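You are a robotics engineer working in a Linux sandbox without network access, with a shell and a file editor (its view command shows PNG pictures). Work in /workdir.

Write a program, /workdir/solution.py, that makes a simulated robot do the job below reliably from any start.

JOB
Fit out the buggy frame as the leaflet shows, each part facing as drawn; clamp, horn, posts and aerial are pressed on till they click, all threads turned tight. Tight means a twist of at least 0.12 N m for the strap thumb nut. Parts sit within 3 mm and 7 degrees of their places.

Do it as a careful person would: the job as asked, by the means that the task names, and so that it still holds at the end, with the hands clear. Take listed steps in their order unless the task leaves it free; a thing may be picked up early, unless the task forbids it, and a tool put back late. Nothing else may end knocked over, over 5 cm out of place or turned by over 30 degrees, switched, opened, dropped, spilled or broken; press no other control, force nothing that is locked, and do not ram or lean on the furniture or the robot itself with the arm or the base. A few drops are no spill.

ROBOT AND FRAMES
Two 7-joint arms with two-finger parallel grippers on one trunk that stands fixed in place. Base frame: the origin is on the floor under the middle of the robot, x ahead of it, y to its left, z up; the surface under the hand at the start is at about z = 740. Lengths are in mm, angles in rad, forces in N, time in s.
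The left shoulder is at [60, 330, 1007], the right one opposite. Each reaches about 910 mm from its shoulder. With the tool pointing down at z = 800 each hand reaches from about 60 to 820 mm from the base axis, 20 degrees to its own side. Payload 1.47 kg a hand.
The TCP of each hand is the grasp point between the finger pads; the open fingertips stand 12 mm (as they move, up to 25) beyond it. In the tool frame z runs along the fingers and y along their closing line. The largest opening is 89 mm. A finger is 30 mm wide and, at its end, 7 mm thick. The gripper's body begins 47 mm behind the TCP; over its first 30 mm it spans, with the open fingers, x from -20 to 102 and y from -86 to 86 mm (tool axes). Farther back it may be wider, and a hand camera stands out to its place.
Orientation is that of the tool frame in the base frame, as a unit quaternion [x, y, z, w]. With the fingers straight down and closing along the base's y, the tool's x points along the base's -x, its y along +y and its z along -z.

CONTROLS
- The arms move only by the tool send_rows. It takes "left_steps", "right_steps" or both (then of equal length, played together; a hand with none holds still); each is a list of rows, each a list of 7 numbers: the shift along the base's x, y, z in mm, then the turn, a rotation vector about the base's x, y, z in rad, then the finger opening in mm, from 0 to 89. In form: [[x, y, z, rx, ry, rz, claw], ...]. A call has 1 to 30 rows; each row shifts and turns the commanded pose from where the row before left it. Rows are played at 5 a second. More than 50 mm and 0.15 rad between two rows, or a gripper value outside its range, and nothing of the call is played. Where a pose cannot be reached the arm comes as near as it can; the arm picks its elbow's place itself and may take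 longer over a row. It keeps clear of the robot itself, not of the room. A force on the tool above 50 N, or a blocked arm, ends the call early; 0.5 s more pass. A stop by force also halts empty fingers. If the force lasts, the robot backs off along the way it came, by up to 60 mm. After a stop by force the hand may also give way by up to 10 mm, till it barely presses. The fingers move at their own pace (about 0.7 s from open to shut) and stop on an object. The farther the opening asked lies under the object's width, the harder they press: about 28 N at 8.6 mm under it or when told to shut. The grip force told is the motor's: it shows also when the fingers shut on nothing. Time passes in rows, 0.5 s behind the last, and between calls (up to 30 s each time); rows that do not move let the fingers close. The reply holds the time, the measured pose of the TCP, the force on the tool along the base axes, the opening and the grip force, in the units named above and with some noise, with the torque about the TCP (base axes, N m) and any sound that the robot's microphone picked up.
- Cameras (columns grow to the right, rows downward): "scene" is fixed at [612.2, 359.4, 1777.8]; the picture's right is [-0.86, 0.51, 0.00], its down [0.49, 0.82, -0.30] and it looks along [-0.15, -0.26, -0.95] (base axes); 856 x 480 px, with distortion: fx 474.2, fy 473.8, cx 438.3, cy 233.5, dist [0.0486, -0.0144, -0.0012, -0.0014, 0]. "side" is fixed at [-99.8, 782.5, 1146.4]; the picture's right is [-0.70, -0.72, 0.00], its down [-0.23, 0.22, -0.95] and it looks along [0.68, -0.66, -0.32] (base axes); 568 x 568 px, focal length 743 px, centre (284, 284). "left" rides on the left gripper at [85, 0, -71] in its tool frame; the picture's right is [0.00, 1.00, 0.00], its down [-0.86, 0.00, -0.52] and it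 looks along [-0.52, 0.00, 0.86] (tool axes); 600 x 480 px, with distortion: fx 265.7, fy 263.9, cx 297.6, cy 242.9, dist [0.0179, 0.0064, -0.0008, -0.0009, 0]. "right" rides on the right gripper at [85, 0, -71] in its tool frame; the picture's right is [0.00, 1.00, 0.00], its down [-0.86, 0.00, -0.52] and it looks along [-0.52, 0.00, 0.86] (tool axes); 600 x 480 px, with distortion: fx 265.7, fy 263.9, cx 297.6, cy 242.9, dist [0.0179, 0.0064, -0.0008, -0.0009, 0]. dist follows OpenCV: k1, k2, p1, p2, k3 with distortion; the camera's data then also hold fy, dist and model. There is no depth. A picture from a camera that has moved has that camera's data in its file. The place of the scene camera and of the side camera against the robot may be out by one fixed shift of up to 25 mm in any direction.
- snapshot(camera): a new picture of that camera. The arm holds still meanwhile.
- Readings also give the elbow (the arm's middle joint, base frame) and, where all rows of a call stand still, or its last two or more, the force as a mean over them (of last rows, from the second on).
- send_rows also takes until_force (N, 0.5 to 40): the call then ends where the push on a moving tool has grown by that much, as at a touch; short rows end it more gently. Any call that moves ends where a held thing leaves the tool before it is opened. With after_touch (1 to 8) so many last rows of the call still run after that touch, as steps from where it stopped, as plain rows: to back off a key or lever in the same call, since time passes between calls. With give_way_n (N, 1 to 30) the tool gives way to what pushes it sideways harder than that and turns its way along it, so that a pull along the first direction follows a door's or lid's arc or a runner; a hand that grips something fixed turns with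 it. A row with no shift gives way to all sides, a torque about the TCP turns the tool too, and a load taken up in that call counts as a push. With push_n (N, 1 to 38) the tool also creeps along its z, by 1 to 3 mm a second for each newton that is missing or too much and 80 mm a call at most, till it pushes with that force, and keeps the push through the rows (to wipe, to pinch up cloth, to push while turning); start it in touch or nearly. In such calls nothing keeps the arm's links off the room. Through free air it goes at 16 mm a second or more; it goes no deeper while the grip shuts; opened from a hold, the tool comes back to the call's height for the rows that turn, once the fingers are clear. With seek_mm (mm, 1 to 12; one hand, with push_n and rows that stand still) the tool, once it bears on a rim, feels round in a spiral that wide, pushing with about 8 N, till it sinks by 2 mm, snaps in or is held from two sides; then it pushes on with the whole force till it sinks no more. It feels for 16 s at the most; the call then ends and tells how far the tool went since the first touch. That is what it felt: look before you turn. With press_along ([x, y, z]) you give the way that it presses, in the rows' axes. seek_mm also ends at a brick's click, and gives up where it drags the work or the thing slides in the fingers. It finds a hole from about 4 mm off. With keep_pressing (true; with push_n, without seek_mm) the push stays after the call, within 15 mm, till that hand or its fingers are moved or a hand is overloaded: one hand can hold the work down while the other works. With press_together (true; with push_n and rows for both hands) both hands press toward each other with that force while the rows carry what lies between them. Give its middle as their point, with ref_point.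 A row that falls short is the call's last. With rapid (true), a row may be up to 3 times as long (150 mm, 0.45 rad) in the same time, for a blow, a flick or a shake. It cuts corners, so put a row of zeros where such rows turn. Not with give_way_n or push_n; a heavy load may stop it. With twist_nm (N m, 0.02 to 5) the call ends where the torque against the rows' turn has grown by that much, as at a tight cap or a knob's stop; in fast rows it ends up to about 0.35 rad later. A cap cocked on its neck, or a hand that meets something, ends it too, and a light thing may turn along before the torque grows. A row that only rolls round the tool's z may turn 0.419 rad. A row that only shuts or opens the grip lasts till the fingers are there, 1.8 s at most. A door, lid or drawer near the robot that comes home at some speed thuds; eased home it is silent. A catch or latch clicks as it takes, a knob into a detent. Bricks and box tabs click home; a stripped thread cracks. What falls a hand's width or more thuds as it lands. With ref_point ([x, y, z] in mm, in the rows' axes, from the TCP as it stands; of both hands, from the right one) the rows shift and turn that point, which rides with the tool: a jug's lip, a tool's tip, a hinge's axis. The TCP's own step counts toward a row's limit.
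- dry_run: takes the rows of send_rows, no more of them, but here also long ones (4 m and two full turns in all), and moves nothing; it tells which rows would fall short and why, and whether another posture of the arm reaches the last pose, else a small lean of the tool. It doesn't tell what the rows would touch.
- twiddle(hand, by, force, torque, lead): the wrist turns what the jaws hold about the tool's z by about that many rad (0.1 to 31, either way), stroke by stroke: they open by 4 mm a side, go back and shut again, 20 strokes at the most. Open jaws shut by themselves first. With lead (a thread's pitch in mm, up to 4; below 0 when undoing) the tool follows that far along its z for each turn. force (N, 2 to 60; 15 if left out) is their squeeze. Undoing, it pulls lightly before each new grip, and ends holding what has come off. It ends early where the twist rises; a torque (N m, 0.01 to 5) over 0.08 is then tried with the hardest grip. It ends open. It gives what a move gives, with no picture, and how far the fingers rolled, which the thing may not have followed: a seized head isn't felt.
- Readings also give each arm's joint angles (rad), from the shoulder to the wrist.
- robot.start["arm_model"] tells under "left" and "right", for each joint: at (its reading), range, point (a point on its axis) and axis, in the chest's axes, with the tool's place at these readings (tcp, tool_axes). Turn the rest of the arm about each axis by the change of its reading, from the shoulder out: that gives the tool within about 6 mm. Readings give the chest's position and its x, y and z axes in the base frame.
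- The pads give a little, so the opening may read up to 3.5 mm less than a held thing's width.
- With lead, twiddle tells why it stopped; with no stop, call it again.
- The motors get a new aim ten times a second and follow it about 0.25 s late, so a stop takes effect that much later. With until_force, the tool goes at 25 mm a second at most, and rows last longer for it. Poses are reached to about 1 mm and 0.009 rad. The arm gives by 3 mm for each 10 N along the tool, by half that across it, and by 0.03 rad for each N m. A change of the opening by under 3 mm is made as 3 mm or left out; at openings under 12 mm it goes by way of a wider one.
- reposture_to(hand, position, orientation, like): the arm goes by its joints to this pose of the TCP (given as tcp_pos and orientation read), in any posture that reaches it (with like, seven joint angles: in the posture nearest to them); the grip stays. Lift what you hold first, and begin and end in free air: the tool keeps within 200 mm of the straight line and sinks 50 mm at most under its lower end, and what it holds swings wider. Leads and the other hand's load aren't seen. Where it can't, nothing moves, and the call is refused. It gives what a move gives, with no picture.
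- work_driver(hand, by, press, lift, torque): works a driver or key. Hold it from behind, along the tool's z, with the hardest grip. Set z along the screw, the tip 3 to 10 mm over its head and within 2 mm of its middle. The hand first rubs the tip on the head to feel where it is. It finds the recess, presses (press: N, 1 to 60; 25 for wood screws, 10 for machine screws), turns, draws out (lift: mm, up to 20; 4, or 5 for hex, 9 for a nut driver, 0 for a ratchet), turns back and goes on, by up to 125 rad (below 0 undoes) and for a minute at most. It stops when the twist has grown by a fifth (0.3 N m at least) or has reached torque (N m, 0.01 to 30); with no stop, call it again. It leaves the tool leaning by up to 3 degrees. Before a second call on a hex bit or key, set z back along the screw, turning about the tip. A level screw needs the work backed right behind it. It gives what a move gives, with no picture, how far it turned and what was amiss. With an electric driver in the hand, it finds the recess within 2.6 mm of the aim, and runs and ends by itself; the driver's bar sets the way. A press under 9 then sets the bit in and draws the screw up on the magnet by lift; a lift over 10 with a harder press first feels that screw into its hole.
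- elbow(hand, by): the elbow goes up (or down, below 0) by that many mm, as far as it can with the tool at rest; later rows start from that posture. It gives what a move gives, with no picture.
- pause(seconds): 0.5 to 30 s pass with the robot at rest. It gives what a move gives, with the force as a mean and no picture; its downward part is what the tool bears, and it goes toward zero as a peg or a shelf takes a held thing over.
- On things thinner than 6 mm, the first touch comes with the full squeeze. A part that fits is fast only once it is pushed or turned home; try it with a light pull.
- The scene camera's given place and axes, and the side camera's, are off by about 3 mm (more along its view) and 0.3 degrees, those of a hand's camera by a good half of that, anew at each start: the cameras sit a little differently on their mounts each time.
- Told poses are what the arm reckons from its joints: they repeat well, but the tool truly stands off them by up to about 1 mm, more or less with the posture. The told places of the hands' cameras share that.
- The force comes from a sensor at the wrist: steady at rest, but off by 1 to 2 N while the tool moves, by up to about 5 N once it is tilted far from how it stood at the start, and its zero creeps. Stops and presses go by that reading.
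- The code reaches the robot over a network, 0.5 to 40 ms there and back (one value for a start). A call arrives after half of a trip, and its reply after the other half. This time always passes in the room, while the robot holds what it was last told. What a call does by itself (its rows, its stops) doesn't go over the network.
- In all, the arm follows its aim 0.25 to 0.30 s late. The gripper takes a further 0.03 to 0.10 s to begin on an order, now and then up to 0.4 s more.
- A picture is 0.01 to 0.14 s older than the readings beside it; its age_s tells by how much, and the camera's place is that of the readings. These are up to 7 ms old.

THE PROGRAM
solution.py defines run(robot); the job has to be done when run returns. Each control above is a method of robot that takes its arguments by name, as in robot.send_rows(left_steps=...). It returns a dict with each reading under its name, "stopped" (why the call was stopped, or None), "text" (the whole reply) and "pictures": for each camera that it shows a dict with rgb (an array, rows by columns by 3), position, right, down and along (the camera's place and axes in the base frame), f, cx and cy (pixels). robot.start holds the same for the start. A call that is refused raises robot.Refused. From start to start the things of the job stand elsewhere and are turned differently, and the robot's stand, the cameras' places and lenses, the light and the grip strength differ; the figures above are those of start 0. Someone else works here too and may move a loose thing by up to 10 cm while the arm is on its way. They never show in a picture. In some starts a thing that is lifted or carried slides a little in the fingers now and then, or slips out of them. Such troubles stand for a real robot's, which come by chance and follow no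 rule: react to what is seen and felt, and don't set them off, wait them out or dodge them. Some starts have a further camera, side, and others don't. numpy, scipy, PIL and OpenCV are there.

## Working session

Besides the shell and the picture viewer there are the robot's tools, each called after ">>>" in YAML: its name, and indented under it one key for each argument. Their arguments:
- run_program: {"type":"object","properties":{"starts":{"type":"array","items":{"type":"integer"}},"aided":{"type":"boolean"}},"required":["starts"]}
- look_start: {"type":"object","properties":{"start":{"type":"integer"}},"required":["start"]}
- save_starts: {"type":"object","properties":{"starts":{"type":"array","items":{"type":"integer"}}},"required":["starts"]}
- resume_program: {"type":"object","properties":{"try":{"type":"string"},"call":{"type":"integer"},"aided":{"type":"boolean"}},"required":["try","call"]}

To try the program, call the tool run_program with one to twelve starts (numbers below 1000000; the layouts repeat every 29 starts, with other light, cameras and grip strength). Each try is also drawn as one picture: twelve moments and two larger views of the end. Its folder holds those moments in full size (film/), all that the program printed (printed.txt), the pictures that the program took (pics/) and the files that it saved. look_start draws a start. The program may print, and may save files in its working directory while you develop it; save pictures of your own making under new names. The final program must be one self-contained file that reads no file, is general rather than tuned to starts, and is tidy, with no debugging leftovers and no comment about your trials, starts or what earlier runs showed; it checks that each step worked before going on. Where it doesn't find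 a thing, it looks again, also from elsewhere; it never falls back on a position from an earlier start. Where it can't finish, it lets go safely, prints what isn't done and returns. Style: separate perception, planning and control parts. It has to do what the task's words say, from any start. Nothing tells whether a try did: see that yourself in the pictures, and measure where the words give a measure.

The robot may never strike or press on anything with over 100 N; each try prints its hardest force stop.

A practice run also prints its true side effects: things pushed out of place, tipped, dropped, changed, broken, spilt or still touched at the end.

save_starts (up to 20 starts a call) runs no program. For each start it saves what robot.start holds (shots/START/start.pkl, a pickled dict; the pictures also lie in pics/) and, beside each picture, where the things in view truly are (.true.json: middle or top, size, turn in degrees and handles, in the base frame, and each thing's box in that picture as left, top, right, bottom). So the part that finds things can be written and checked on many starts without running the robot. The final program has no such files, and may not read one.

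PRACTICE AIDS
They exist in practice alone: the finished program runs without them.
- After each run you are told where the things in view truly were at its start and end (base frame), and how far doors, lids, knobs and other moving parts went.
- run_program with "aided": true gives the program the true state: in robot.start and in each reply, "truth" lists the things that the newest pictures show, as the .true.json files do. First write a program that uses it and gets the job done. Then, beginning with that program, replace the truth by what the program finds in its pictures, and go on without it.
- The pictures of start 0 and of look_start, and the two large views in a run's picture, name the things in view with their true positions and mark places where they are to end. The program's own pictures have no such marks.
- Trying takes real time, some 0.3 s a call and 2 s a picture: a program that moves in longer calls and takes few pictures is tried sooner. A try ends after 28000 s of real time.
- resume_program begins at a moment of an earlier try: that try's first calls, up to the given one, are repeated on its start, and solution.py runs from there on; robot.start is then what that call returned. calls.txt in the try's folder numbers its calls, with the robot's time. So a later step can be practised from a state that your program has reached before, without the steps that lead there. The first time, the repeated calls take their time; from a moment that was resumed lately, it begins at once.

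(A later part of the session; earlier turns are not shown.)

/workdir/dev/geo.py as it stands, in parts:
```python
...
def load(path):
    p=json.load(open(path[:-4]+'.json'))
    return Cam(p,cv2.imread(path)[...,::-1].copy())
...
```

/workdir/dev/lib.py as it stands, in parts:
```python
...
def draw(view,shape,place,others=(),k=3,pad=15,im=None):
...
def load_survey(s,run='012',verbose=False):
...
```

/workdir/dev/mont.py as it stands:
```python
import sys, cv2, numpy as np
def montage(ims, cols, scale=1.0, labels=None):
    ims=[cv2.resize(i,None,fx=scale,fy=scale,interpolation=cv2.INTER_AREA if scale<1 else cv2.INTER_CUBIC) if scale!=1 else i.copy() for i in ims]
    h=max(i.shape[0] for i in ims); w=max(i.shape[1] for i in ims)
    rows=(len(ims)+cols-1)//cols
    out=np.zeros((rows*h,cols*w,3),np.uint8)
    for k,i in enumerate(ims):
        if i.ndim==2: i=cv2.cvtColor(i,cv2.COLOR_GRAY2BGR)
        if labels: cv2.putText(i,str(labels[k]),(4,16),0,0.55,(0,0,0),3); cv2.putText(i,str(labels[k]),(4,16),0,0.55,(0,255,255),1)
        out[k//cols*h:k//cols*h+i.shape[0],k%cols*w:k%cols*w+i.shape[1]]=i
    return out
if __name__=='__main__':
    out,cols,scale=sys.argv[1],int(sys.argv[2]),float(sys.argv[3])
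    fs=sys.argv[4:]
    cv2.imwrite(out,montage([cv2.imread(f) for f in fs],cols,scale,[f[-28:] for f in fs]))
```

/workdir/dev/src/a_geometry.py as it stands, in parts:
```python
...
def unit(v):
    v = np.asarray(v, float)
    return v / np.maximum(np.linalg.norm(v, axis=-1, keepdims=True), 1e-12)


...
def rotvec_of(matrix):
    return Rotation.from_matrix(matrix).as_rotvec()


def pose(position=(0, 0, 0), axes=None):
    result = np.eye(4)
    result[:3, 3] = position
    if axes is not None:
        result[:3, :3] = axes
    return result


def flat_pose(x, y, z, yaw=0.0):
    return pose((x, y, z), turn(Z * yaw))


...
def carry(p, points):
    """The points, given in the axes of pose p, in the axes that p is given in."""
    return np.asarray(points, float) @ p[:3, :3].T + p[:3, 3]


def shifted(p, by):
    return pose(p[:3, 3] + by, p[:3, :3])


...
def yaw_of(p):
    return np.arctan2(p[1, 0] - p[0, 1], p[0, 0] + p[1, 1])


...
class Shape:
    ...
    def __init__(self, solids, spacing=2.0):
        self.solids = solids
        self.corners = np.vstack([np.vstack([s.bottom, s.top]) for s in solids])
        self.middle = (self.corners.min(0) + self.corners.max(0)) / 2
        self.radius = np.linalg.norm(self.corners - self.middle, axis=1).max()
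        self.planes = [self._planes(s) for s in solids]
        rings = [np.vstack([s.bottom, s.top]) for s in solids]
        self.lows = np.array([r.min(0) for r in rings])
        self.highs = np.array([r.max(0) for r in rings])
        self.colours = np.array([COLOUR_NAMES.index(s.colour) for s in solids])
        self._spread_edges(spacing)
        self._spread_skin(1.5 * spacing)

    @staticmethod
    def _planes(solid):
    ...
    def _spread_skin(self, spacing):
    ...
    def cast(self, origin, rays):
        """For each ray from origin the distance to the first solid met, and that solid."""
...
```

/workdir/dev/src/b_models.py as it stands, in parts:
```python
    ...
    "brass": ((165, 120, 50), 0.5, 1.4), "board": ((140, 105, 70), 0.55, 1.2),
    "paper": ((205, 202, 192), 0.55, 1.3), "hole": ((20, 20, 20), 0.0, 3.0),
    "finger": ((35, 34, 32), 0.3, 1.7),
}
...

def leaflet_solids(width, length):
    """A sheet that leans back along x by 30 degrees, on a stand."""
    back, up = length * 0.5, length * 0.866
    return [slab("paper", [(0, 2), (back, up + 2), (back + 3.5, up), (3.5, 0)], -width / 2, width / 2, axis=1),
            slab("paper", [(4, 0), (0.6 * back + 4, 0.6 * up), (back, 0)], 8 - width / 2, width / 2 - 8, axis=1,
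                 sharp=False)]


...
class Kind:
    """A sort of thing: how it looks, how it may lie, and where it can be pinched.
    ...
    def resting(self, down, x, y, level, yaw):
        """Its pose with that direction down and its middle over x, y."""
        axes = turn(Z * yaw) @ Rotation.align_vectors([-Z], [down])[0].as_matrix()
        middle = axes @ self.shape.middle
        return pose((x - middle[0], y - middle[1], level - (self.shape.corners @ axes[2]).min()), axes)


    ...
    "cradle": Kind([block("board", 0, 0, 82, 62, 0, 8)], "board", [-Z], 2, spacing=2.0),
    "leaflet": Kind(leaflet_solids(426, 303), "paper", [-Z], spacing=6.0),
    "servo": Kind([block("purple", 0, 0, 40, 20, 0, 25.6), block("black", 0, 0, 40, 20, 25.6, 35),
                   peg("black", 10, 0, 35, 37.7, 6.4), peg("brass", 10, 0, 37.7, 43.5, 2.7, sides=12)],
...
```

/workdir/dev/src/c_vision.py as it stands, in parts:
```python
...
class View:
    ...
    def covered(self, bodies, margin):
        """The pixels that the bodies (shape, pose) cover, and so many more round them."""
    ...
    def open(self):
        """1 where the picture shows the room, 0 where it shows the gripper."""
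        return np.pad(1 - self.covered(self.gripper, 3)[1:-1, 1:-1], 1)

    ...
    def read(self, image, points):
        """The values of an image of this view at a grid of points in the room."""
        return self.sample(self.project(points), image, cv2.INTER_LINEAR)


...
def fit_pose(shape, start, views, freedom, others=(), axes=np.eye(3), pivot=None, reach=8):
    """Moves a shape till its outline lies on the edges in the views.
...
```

```bash
cd /workdir; cat > dev/src/d_search.py <<'EOF'
@dataclass(eq=False)
class Thing:
    name: str
    place: np.ndarray = None
    score: float = 0.0
    seated: bool = False

    @property
    def kind(self):
        return KINDS[self.name]

    @property
    def body(self):
        return self.kind.shape, self.place

    @property
    def middle(self):
        return carry(self.place, self.kind.shape.middle)


def likeness(shape, places, view, span=0.0):
    """Of poses with one middle, slid level by up to span, the one most like the view in colour.

    Gives that likeness, from 0 to 1, and the pose.
    """
    middle = carry(places[0], shape.middle)
    sight, distance = unit(middle - view.eye), np.linalg.norm(middle - view.eye)
    first = unit(np.cross(view.place[:3, 1], sight))
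    pitch = max(shape.grain, 0.7 * distance / view.focal[0])
    inner = int(shape.radius / np.sqrt(max(1 - (shape.radius / distance) ** 2, 0.4)) / pitch) + 4
    slide = int(span / pitch)
    ticks = np.arange(-inner - slide, inner + slide + 1) * pitch
    grid = middle + ticks[None, :, None] * first + ticks[:, None, None] * np.cross(sight, first)
    core = grid[slide:len(grid) - slide, slide:len(grid) - slide]
    rays = unit(core - view.eye).reshape(-1, 3)
    seen = view.read(view.open, grid)
    matches = {colour: seen * view.read(view.match(COLOUR_NAMES[colour]), grid) + (1 - seen) * 0.4
               for colour in set(shape.colours)}
    best = -1.0, places[0]
    for place in places:
        _, colours, bodies = cast([(shape, place)], view.eye, rays)
        colours = np.where(bodies == 0, colours, -1).reshape(core.shape[:2])
        scores, total = 0, 1e-9
        for colour, match in matches.items():
            patch = np.uint8(colours == colour)
            if patch.any():
                ring = cv2.dilate(patch, np.ones((3, 3)), iterations=3) * (colours < 0)
                weight = np.sqrt(patch.sum())
                template = patch / patch.sum() - 0.7 * ring / max(ring.sum(), 1)
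                scores += weight * cv2.matchTemplate(match, np.float32(template), cv2.TM_CCORR)
                total += weight
        scores = np.atleast_2d(scores / total)
        row, column = np.unravel_index(scores.argmax(), scores.shape)
        if scores.max() > best[0]:
            ray = grid[inner + row, inner + column] - view.eye
            best = scores.max(), shifted(place, view.eye + ray * (middle[2] - view.eye[2]) / ray[2] - middle)
    return best


def best_views(points, views, most):
    """The views that show the points best: whole, near and from above."""
    merits = []
    for view in views:
        sight = points.mean(0) - view.eye
        shown = view.read(view.open, points[None]).mean() * (sight @ view.place[:3, 2] > 0)
        merits.append((shown > 0.4) * shown ** 3 * -sight[2] / (sight @ sight))
    return [views[i] for i in np.argsort(merits)[::-1][:most] if merits[i] > 0]


def few_points(shape, place, count=40):
    return carry(place, shape.skin[::len(shape.skin) // count + 1])


LYING = (3, 3, 0.2, 0.002, 0.002, 0.08)
LEANING = (3, 3, 4, 0.2, 0.2, 0.1)


def judged(thing, views, others, freedom):
    """The thing fitted to the views, with a score from 0 to 1 for its outline and colours."""
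    shape = thing.kind.shape
    fit = fit_pose(shape, thing.place, views, freedom, [view.gripper + others for view in views])
    colours = np.mean([likeness(shape, [fit.place], view)[0] for view in views])
    return Thing(thing.name, fit.place, np.sqrt(fit.share * max(colours, 0)))
EOF
cat >> dev/src/d_search.py <<'EOF'


class Chart:
    """A grid of square cells over the table."""

    def __init__(self, cell):
        self.cell, self.corner = cell, np.array([120.0, -760.0])
        self.size = int(900 / cell), int(1380 / cell)
        self.centres = self.corner + cell * (np.dstack(np.indices(self.size)) + 0.5)

    def index(self, points):
        cells = ((points[..., :2] - self.corner) / self.cell).astype(int)
        return np.clip(cells[..., 0], 0, self.size[0] - 1), np.clip(cells[..., 1], 0, self.size[1] - 1)

    def at_level(self, level):
        return np.dstack([self.centres, np.broadcast_to(level, self.size)])

    def grown(self, image, by):
        width = 2 * int(round(by / self.cell)) + 1
        return cv2.dilate(image, cv2.getStructuringElement(cv2.MORPH_ELLIPSE, (width, width)))

    def blurred(self, image, by):
        return cv2.GaussianBlur(image, (0, 0), by / self.cell)

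    def heights(self, bodies, level):
        """The height of the highest body over each cell."""
        heights = np.full(self.size, level, np.float32)
        for shape, place in bodies:
            points = carry(place, shape.skin)
            np.maximum.at(heights, self.index(points), points[:, 2])
        return heights


ROUGH, FINE = Chart(4.0), Chart(1.0)


def search(name, rests, views, region, levels, known, most):
    """Things of a kind that the views show in a region of the rough chart, the likeliest first.

    levels holds the height that a thing would rest at over each cell, known the other bodies.
    """
    kind, guesses = KINDS[name], []
    shape = kind.shape
    unknown = [view.open * (1 - view.covered(known, 1)) for view in views]
    evidences = {}
    for down in rests:
        lying = kind.resting(down, 0, 0, 0, 0)
        keyed = carry(lying, shape.skin[shape.skin_colours == COLOUR_NAMES.index(kind.key)])
        height = 5 * round(np.median(keyed[:, 2]) / 5)
        if height not in evidences:
            grid = ROUGH.at_level(levels + height)
            evidences[height] = region * (
                sum(view.read(view.match(kind.key) * mask, grid) for view, mask in zip(views, unknown))
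                / np.maximum(sum(view.read(view.open, grid) for view in views), 1))
        reach = np.linalg.norm(carry(lying, shape.corners)[:, :2], axis=1).max()
        spread = max(0.8 * np.sqrt(keyed[:, :2].var(0).sum()), 5)
        bumps = ROUGH.blurred(evidences[height], spread) - ROUGH.blurred(evidences[height], 2 * spread)
        peaks = np.argwhere((bumps == ROUGH.grown(bumps, 8)) & (bumps > max(0.02, 0.15 * bumps.max())))
        period = 2 * np.pi
        if abs(unit(down)[2]) > 0.999:
            period /= kind.turns if kind.turns < ROUND else np.inf
        yaws = np.linspace(0, period, int(period * reach / (3 * shape.grain)) + 1, endpoint=False)
        for cell in sorted(map(tuple, peaks), key=lambda cell: -bumps[cell])[:most]:
            places = [kind.resting(down, *ROUGH.centres[cell], levels[cell], yaw) for yaw in yaws]
            for view in best_views(few_points(shape, places[0]), views, 1):
                score, place = likeness(shape, places, view, 0.5 * reach + 8)
                guesses.append(Thing(name, place, score))
    guesses.sort(key=lambda thing: -thing.score)
    found = []
    for guess in guesses[:5]:
        near = best_views(few_points(shape, guess.place), views, 4)
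        if near and guess.score > max(0.3, 0.6 * guesses[0].score):
            found.append(judged(guess, near, known, LYING))
    return sorted(found, key=lambda thing: -thing.score)
EOF
python3 - <<'EOF'
s=open('/workdir/dev/src/a_geometry.py').read()
s=s.replace("""        self._spread_skin(1.5 * spacing)
""","""        self._spread_skin(1.5 * spacing)
        self.grain = np.clip(np.sqrt(len(self.skin)) * spacing / 35, 0.7, 6)
""")
open('/workdir/dev/src/a_geometry.py','w').write(s)
EOF
cat >> dev/lib.py <<'EOF'
TRUE={'servo':'steering servo','receiver':'receiver','controller':'speed controller','motor':'buggy motor','pack':'drive pack','horn':'servo horn','clamp':'motor clamp','buffer':'front buffer','strap':'pack strap','brace':'buffer brace','nut':'strap thumb nut','tall stay':'tall blue damper stay','short stay':'short red damper stay','post':'body post'}
def truth(s):
    T={}
    for f in glob.glob(f'/workdir/shots/{s%29}/pics/000_*.true.json'):
        for t in json.load(open(f))['things']: T[(t['name'],tuple(t['centre']))]=t
    return list(T.values())
def off_truth(th,T):
    c=[t for t in T if t['name']==TRUE.get(th.name)]
    if not c: return f'{th.middle.round(0)} {np.degrees(yaw_of(th.place)):.0f}'
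    t=min(c,key=lambda t:np.linalg.norm(th.middle-t['centre'])); d=np.linalg.norm(th.middle-t['centre'])
    return f'{d:.1f}'
EOF
cat > dev/t1.py <<'EOF'
from lib import *
for s in map(int,sys.argv[1:]):
    st,V,c=load_survey(s); T=truth(s)
    region=np.ones(ROUGH.size,np.float32); lv=np.full(ROUGH.size,740.); known=[]
    for name,k in KINDS.items():
        t=time.time()
        rests=k.rests[:2] if name=='horn' else k.rests[:1]
        F=search(name,rests,V,region,lv,known,3 if k.shape.radius>100 else 10)
        print(s,name,f'{time.time()-t:.1f}s',' | '.join(f'{f.score:.2f} {off_truth(f,T)}' for f in F))
        if name in('frame','leaflet') and F: known.append(F[0].body)
        if name in('rack','cradle') and F: lv=np.maximum(lv,ROUGH.heights([F[0].body],740))
EOF
python3 dev/t1.py 0 7
```

```text
0 frame 5.8s 0.67 [580.  81. 760.] -90
0 rack 0.6s 0.64 [ 562. -179.  744.] 93
0 cradle 0.6s 0.60 [651. 387. 744.] 90 | 0.58 [ 551. -706.  744.] 0 | 0.45 [ 599. -315.  744.] 0 | 0.42 [ 479. -193.  752.] 93 | 0.33 [ 574. -152.  752.] 2
0 leaflet 2.0s 0.00 [793.  88. 872.] 176 | 0.00 [ 845. -503.  872.] 180
0 servo 1.5s 0.64 0.7
0 receiver 0.7s 0.68 1.1
0 controller 1.0s 0.61 2.0 | 0.31 967.9 | 0.25 1046.2
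0 motor 1.6s 
0 pack 1.1s 0.71 0.6
0 horn 2.7s 0.66 0.9 | 0.51 577.3 | 0.41 1.0 | 0.31 694.2 | 0.26 694.2
0 clamp 1.4s 0.69 2.2 | 0.28 703.5 | 0.27 401.2 | 0.24 359.7
0 buffer 2.4s 0.80 0.3 | 0.47 658.8 | 0.40 622.6 | 0.30 299.9 | 0.29 944.8
0 strap 3.3s 0.60 0.4 | 0.51 905.8 | 0.46 544.6 | 0.39 604.2 | 0.27 472.8
0 brace 1.4s 0.69 0.3 | 0.37 877.3 | 0.36 584.5 | 0.35 172.5 | 0.28 109.3
0 nut 0.2s 0.81 0.4
0 tall stay 1.0s 0.61 0.4 | 0.22 376.4 | 0.19 481.2 | 0.19 291.8 | 0.11 329.7
0 short stay 1.1s 0.64 0.3 | 0.50 463.4 | 0.40 425.0 | 0.27 588.5 | 0.27 340.4
0 post 0.5s 0.81 0.5 | 0.68 0.4 | 0.42 498.0 | 0.30 472.1 | 0.23 451.7
0 aerial 0.7s 0.79 [ 575. -206.  796.] 1
7 frame 5.8s 0.48 [678.  79. 760.] -90
7 rack 0.6s 0.66 [ 678. -182.  744.] 90
7 cradle 0.7s 0.55 [ 599. -195.  744.] 89 | 0.55 [749. 385. 744.] 90 | 0.48 [ 702. -315.  744.] -0 | 0.45 [ 653. -315.  744.] -0 | 0.42 [ 673. -703.  744.] -0
7 leaflet 1.5s 0.00 [876.  75. 872.] 180
7 servo 1.4s 0.67 2.2
7 receiver 0.8s 0.44 1.4
7 controller 1.1s 0.44 3.6 | 0.39 1066.6 | 0.26 978.0 | 0.18 820.3 | 0.16 923.4
7 motor 1.7s 
7 pack 0.9s 0.56 1.8
7 horn 2.3s 0.49 5.1 | 0.37 516.3 | 0.33 515.0 | 0.19 417.6 | 0.14 154.8
7 clamp 1.1s 0.24 616.8 | 0.23 74.1 | 0.21 103.3
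7 buffer 2.1s 0.70 2.7 | 0.27 215.2 | 0.24 255.7 | 0.24 691.0 | 0.19 837.1
7 strap 3.1s 0.56 1.4 | 0.44 465.2 | 0.43 695.8 | 0.36 555.1 | 0.24 620.0
7 brace 1.1s 0.61 0.9 | 0.46 538.6 | 0.35 500.7 | 0.34 102.7 | 0.31 634.4
7 nut 0.2s 0.63 0.9 | 0.58 1.2
7 tall stay 0.7s 0.37 323.4 | 0.32 370.3 | 0.27 421.9
7 short stay 1.0s 0.57 2.6 | 0.34 580.4 | 0.26 342.1 | 0.24 315.7 | 0.00 1063.3
7 post 0.5s 0.67 2.8 | 0.66 3.7 | 0.26 355.7 | 0.25 116.4 | 0.24 478.2
7 aerial 0.5s 0.65 [ 689. -210.  796.] 0
```

```bash
cd /workdir; cat > dev/t1.py <<'EOF'
from lib import *
from mont import montage
st,V,c=load_survey(7); sh=KINDS['frame'].shape
P=flat_pose(678,103,740,-np.pi/2); P=shifted(P,np.array([678,79,760])-carry(P,sh.middle)); P[2,3]=740
ims=[]
for i,v in enumerate(V):
    f=fit_pose(sh,P,[v],(3,3,3,0.01,0.01,0.01),[v.gripper]); print(i,v.eye.round(),f.count,round(f.share,2),f.place[:3,3],rotvec_of(f.place[:3,:3]@P[:3,:3].T)*1000)
    if i in(3,4): ims.append(draw(v,sh,f.place,v.gripper,k=650))
cv2.imwrite('out/m1.png',montage(ims,2))
print(KINDS['motor'].resting(-X,0,0,0,0))
v=V[5]; print(v.rgb[60:200:20,400])
EOF
python3 dev/t1.py
```

```text
0 [ 296.  132. 1049.] 633 0.75 [680.097 105.981 739.772] [1.966 7.538 1.148]
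1 [ 308.  345. 1049.] 478 0.8 [680.668 105.369 739.143] [-5.821  1.29   4.028]
2 [ 538.  214. 1068.] 452 0.76 [679.45  103.825 740.828] [-9.252 -2.555  9.313]
3 [ 535.  -35. 1070.] 802 0.87 [678.203 103.735 738.929] [3.008 2.993 3.218]
4 [ 639.  125. 1137.] 688 0.81 [681.567 102.681 740.371] [-1.426 -2.682  1.562]
5 [ 639.  395. 1138.] 602 0.84 [682.284 102.535 740.596] [-5.495  0.353  2.041]
6 [ 294. -127. 1054.] 329 0.81 [680.733 104.414 740.773] [ 4.496 13.091 -2.554]
7 [ 311. -340. 1052.] 0 0.0 [678.   103.25 740.  ] [0. 0. 0.]
8 [ 542. -214. 1071.] 0 0.0 [678.   103.25 740.  ] [0. 0. 0.]
9 [ 543.   36. 1072.] 874 0.83 [682.447 106.819 740.796] [ 6.749 -5.957 -1.061]
10 [ 640. -134. 1141.] 606 0.84 [683.945 106.101 743.182] [ 6.627 -3.723 -1.627]
11 [ 639. -403. 1140.] 194 0.52 [682.591 105.715 741.467] [-4.004  2.004  4.624]
[[ 0.     0.    -1.    -6.5  ]
 [ 0.     1.     0.     0.   ]
 [ 1.     0.     0.    18.043]
 [ 0.     0.     0.     1.   ]]
[[206.295 194.702 175.759]
 [208.278 199.669 178.625]
 [137.86  120.199  91.701]
 [143.811 125.166  93.611]
 [ 98.188  86.424  65.91 ]
 [ 63.475  59.603  58.268]
 [ 44.631  40.728  35.343]]
```

View /workdir/out/m1.png

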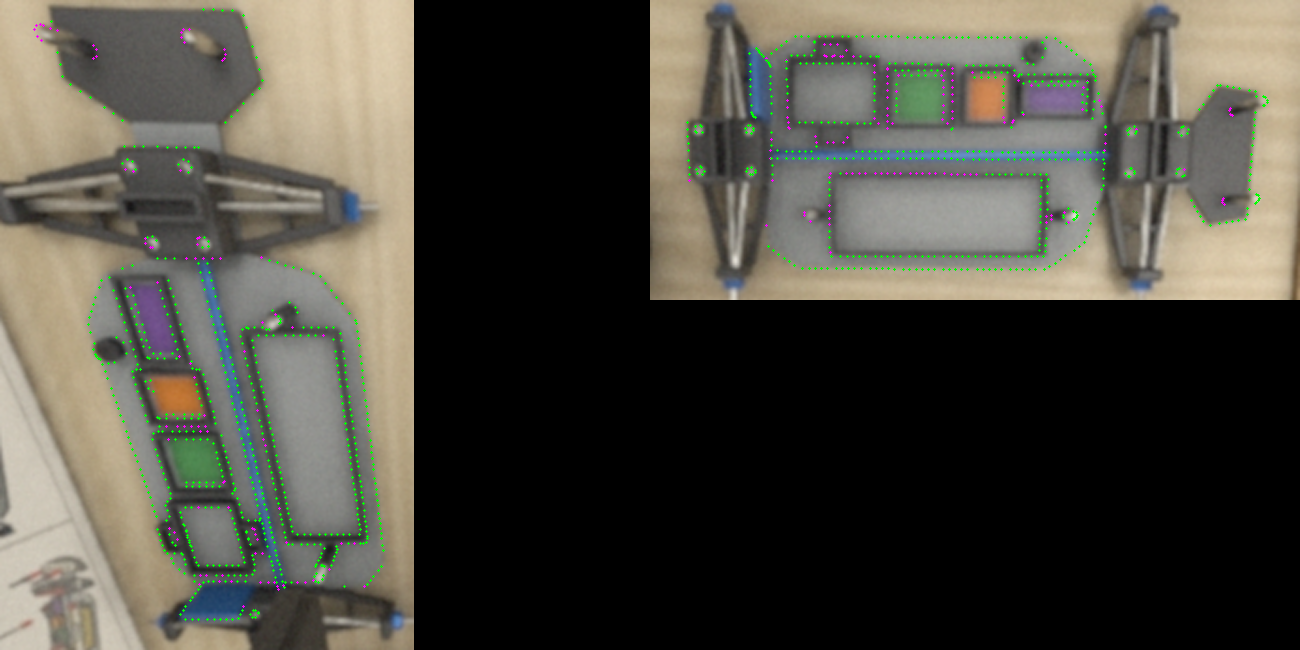

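```bash
cd /workdir; python3 - <<'EOF'
s=open('dev/src/b_models.py').read()
a=s.index("def leaflet_solids"); b=s.index("@dataclass\nclass Kind")
s=s[:a]+s[b:]
s=s.replace('''    "leaflet": Kind(leaflet_solids(426, 303), "paper", [-Z], spacing=6.0),\n''','')
s=s.replace('''    "paper": ((205, 202, 192), 0.55, 1.3), "hole": ((20, 20, 20), 0.0, 3.0),
    "finger": ((35, 34, 32), 0.3, 1.7),''','''    "hole": ((20, 20, 20), 0.0, 3.0), "finger": ((35, 34, 32), 0.3, 1.7),''')
open('dev/src/b_models.py','w').write(s)
s=open('dev/src/d_search.py').read()
a=s.index("def judged("); b=s.index("class Chart")
s=s[:a]+'''def judged(thing, views, others, freedom):
    """The thing fitted to the views together, with a score from 0 to 1 for its outline and colours."""
    shape = thing.kind.shape
    fit = fit_pose(shape, thing.place, views, freedom, [view.gripper + others for view in views])
    colours = np.mean([likeness(shape, [fit.place], view)[0] for view in views])
    return Thing(thing.name, fit.place, np.sqrt(fit.share * max(colours, 0)))


'''+s[b:]
s=s.replace("view, 0.5 * reach + 8)","view, 0.4 * reach + np.hypot(*keyed.mean(0)[:2]) + 8)")
s=s.replace('''        near = best_views(few_points(shape, guess.place), views, 4)
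        if near and guess.score > max(0.3, 0.6 * guesses[0].score):
            found.append(judged(guess, near, known, LYING))
''','''        near = best_views(few_points(shape, guess.place), views, 3)
        if near and guess.score > max(0.25, 0.6 * guesses[0].score):
            fits = [judged(guess, [view], known, LYING) for view in near]
            found.append(Thing(name, max(fits, key=lambda thing: thing.score).place,
                               np.mean([thing.score for thing in fits])))
''')
s+='''

class Scene:
    """What is known of the table and of the things on it."""

    def __init__(self, views, level):
        self.level, self.things = level, []
        grid = ROUGH.at_level(level)
        seen = sum(view.read(view.open, grid) for view in views)
        share = sum(view.read(view.open * view.match("table"), grid) for view in views) / np.maximum(seen, 1)
        bare = cv2.morphologyEx(np.uint8(share > 0.3), cv2.MORPH_OPEN, np.ones((4, 4)))
        _, labels, stats, _ = cv2.connectedComponentsWithStats(bare)
        largest = np.uint8(labels == 1 + stats[1:, cv2.CC_STAT_AREA].argmax())
        self.top = cv2.fillConvexPoly(np.zeros_like(bare), cv2.convexHull(cv2.findNonZero(largest)), 1)
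        self.bare, self.share = largest, share
'''
open('dev/src/d_search.py','w').write(s)
EOF
cat > dev/t1.py <<'EOF'
from lib import *
from mont import montage
ims=[]
for s in (0,3,4,6,7,22,24,28):
    st,V,c=load_survey(s); S=Scene(V,740)
    grid=ROUGH.at_level(740)
    anyv=np.max([v.read(v.open*np.maximum(v.match('table'),v.match('board')),grid) for v in V],0)
    ims.append((np.dstack([S.top*0.4,anyv*0.6+0.4*S.bare,S.share])*255).astype(np.uint8)[::-1,::-1].copy())
cv2.imwrite('out/m1.png',montage(ims,4))
st,V,c=load_survey(0)
F=search('motor',[-X],V,np.ones(ROUGH.size,np.float32),np.full(ROUGH.size,740.),[],10); print([(f.score,f.middle) for f in F])
EOF
python3 dev/t1.py
```

```text
[]
```

View /workdir/out/m1.png

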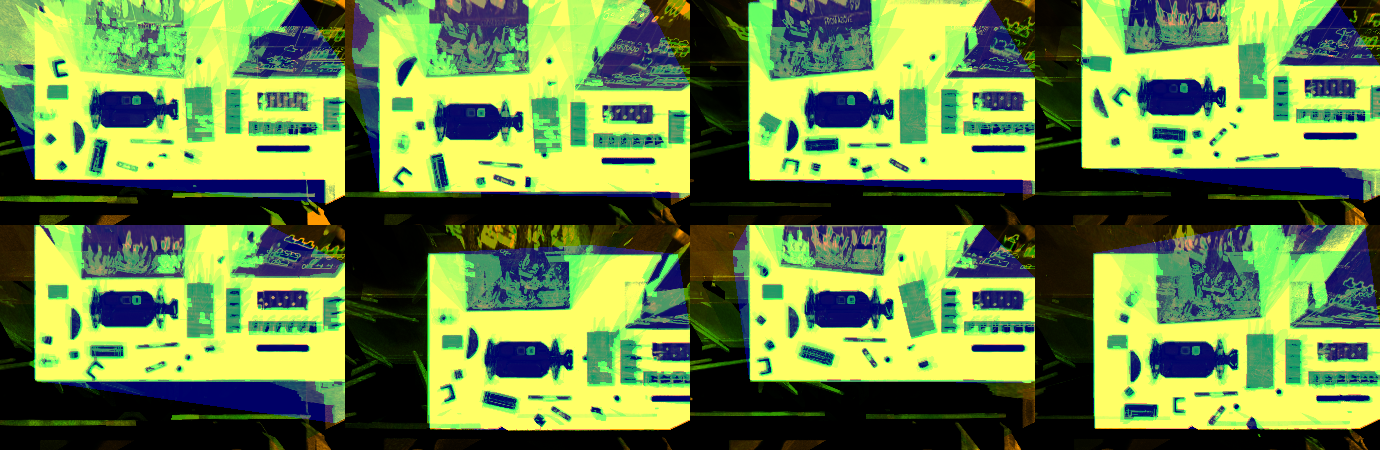

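```bash
cd /workdir; ls; ls dev src; wc -l src/*.py dev/*.py
```

```text
dev
out
pics
runs
shots
solution.py
start0
dev:
__pycache__
ba.py
dims.py
ex.py
geo.py
joint.py
lib.py
mont.py
ortho.py
par.py
src
t1.py
t_finger.py
t_frame.py
t_hand.py
   37 dev/ba.py
   52 dev/dims.py
   24 dev/ex.py
   43 dev/geo.py
   77 dev/joint.py
   42 dev/lib.py
   15 dev/mont.py
   21 dev/ortho.py
   68 dev/par.py
   11 dev/t1.py
   27 dev/t_finger.py
   12 dev/t_frame.py
   18 dev/t_hand.py
  447 total
wc: 'src/*.py': No such file or directory
```

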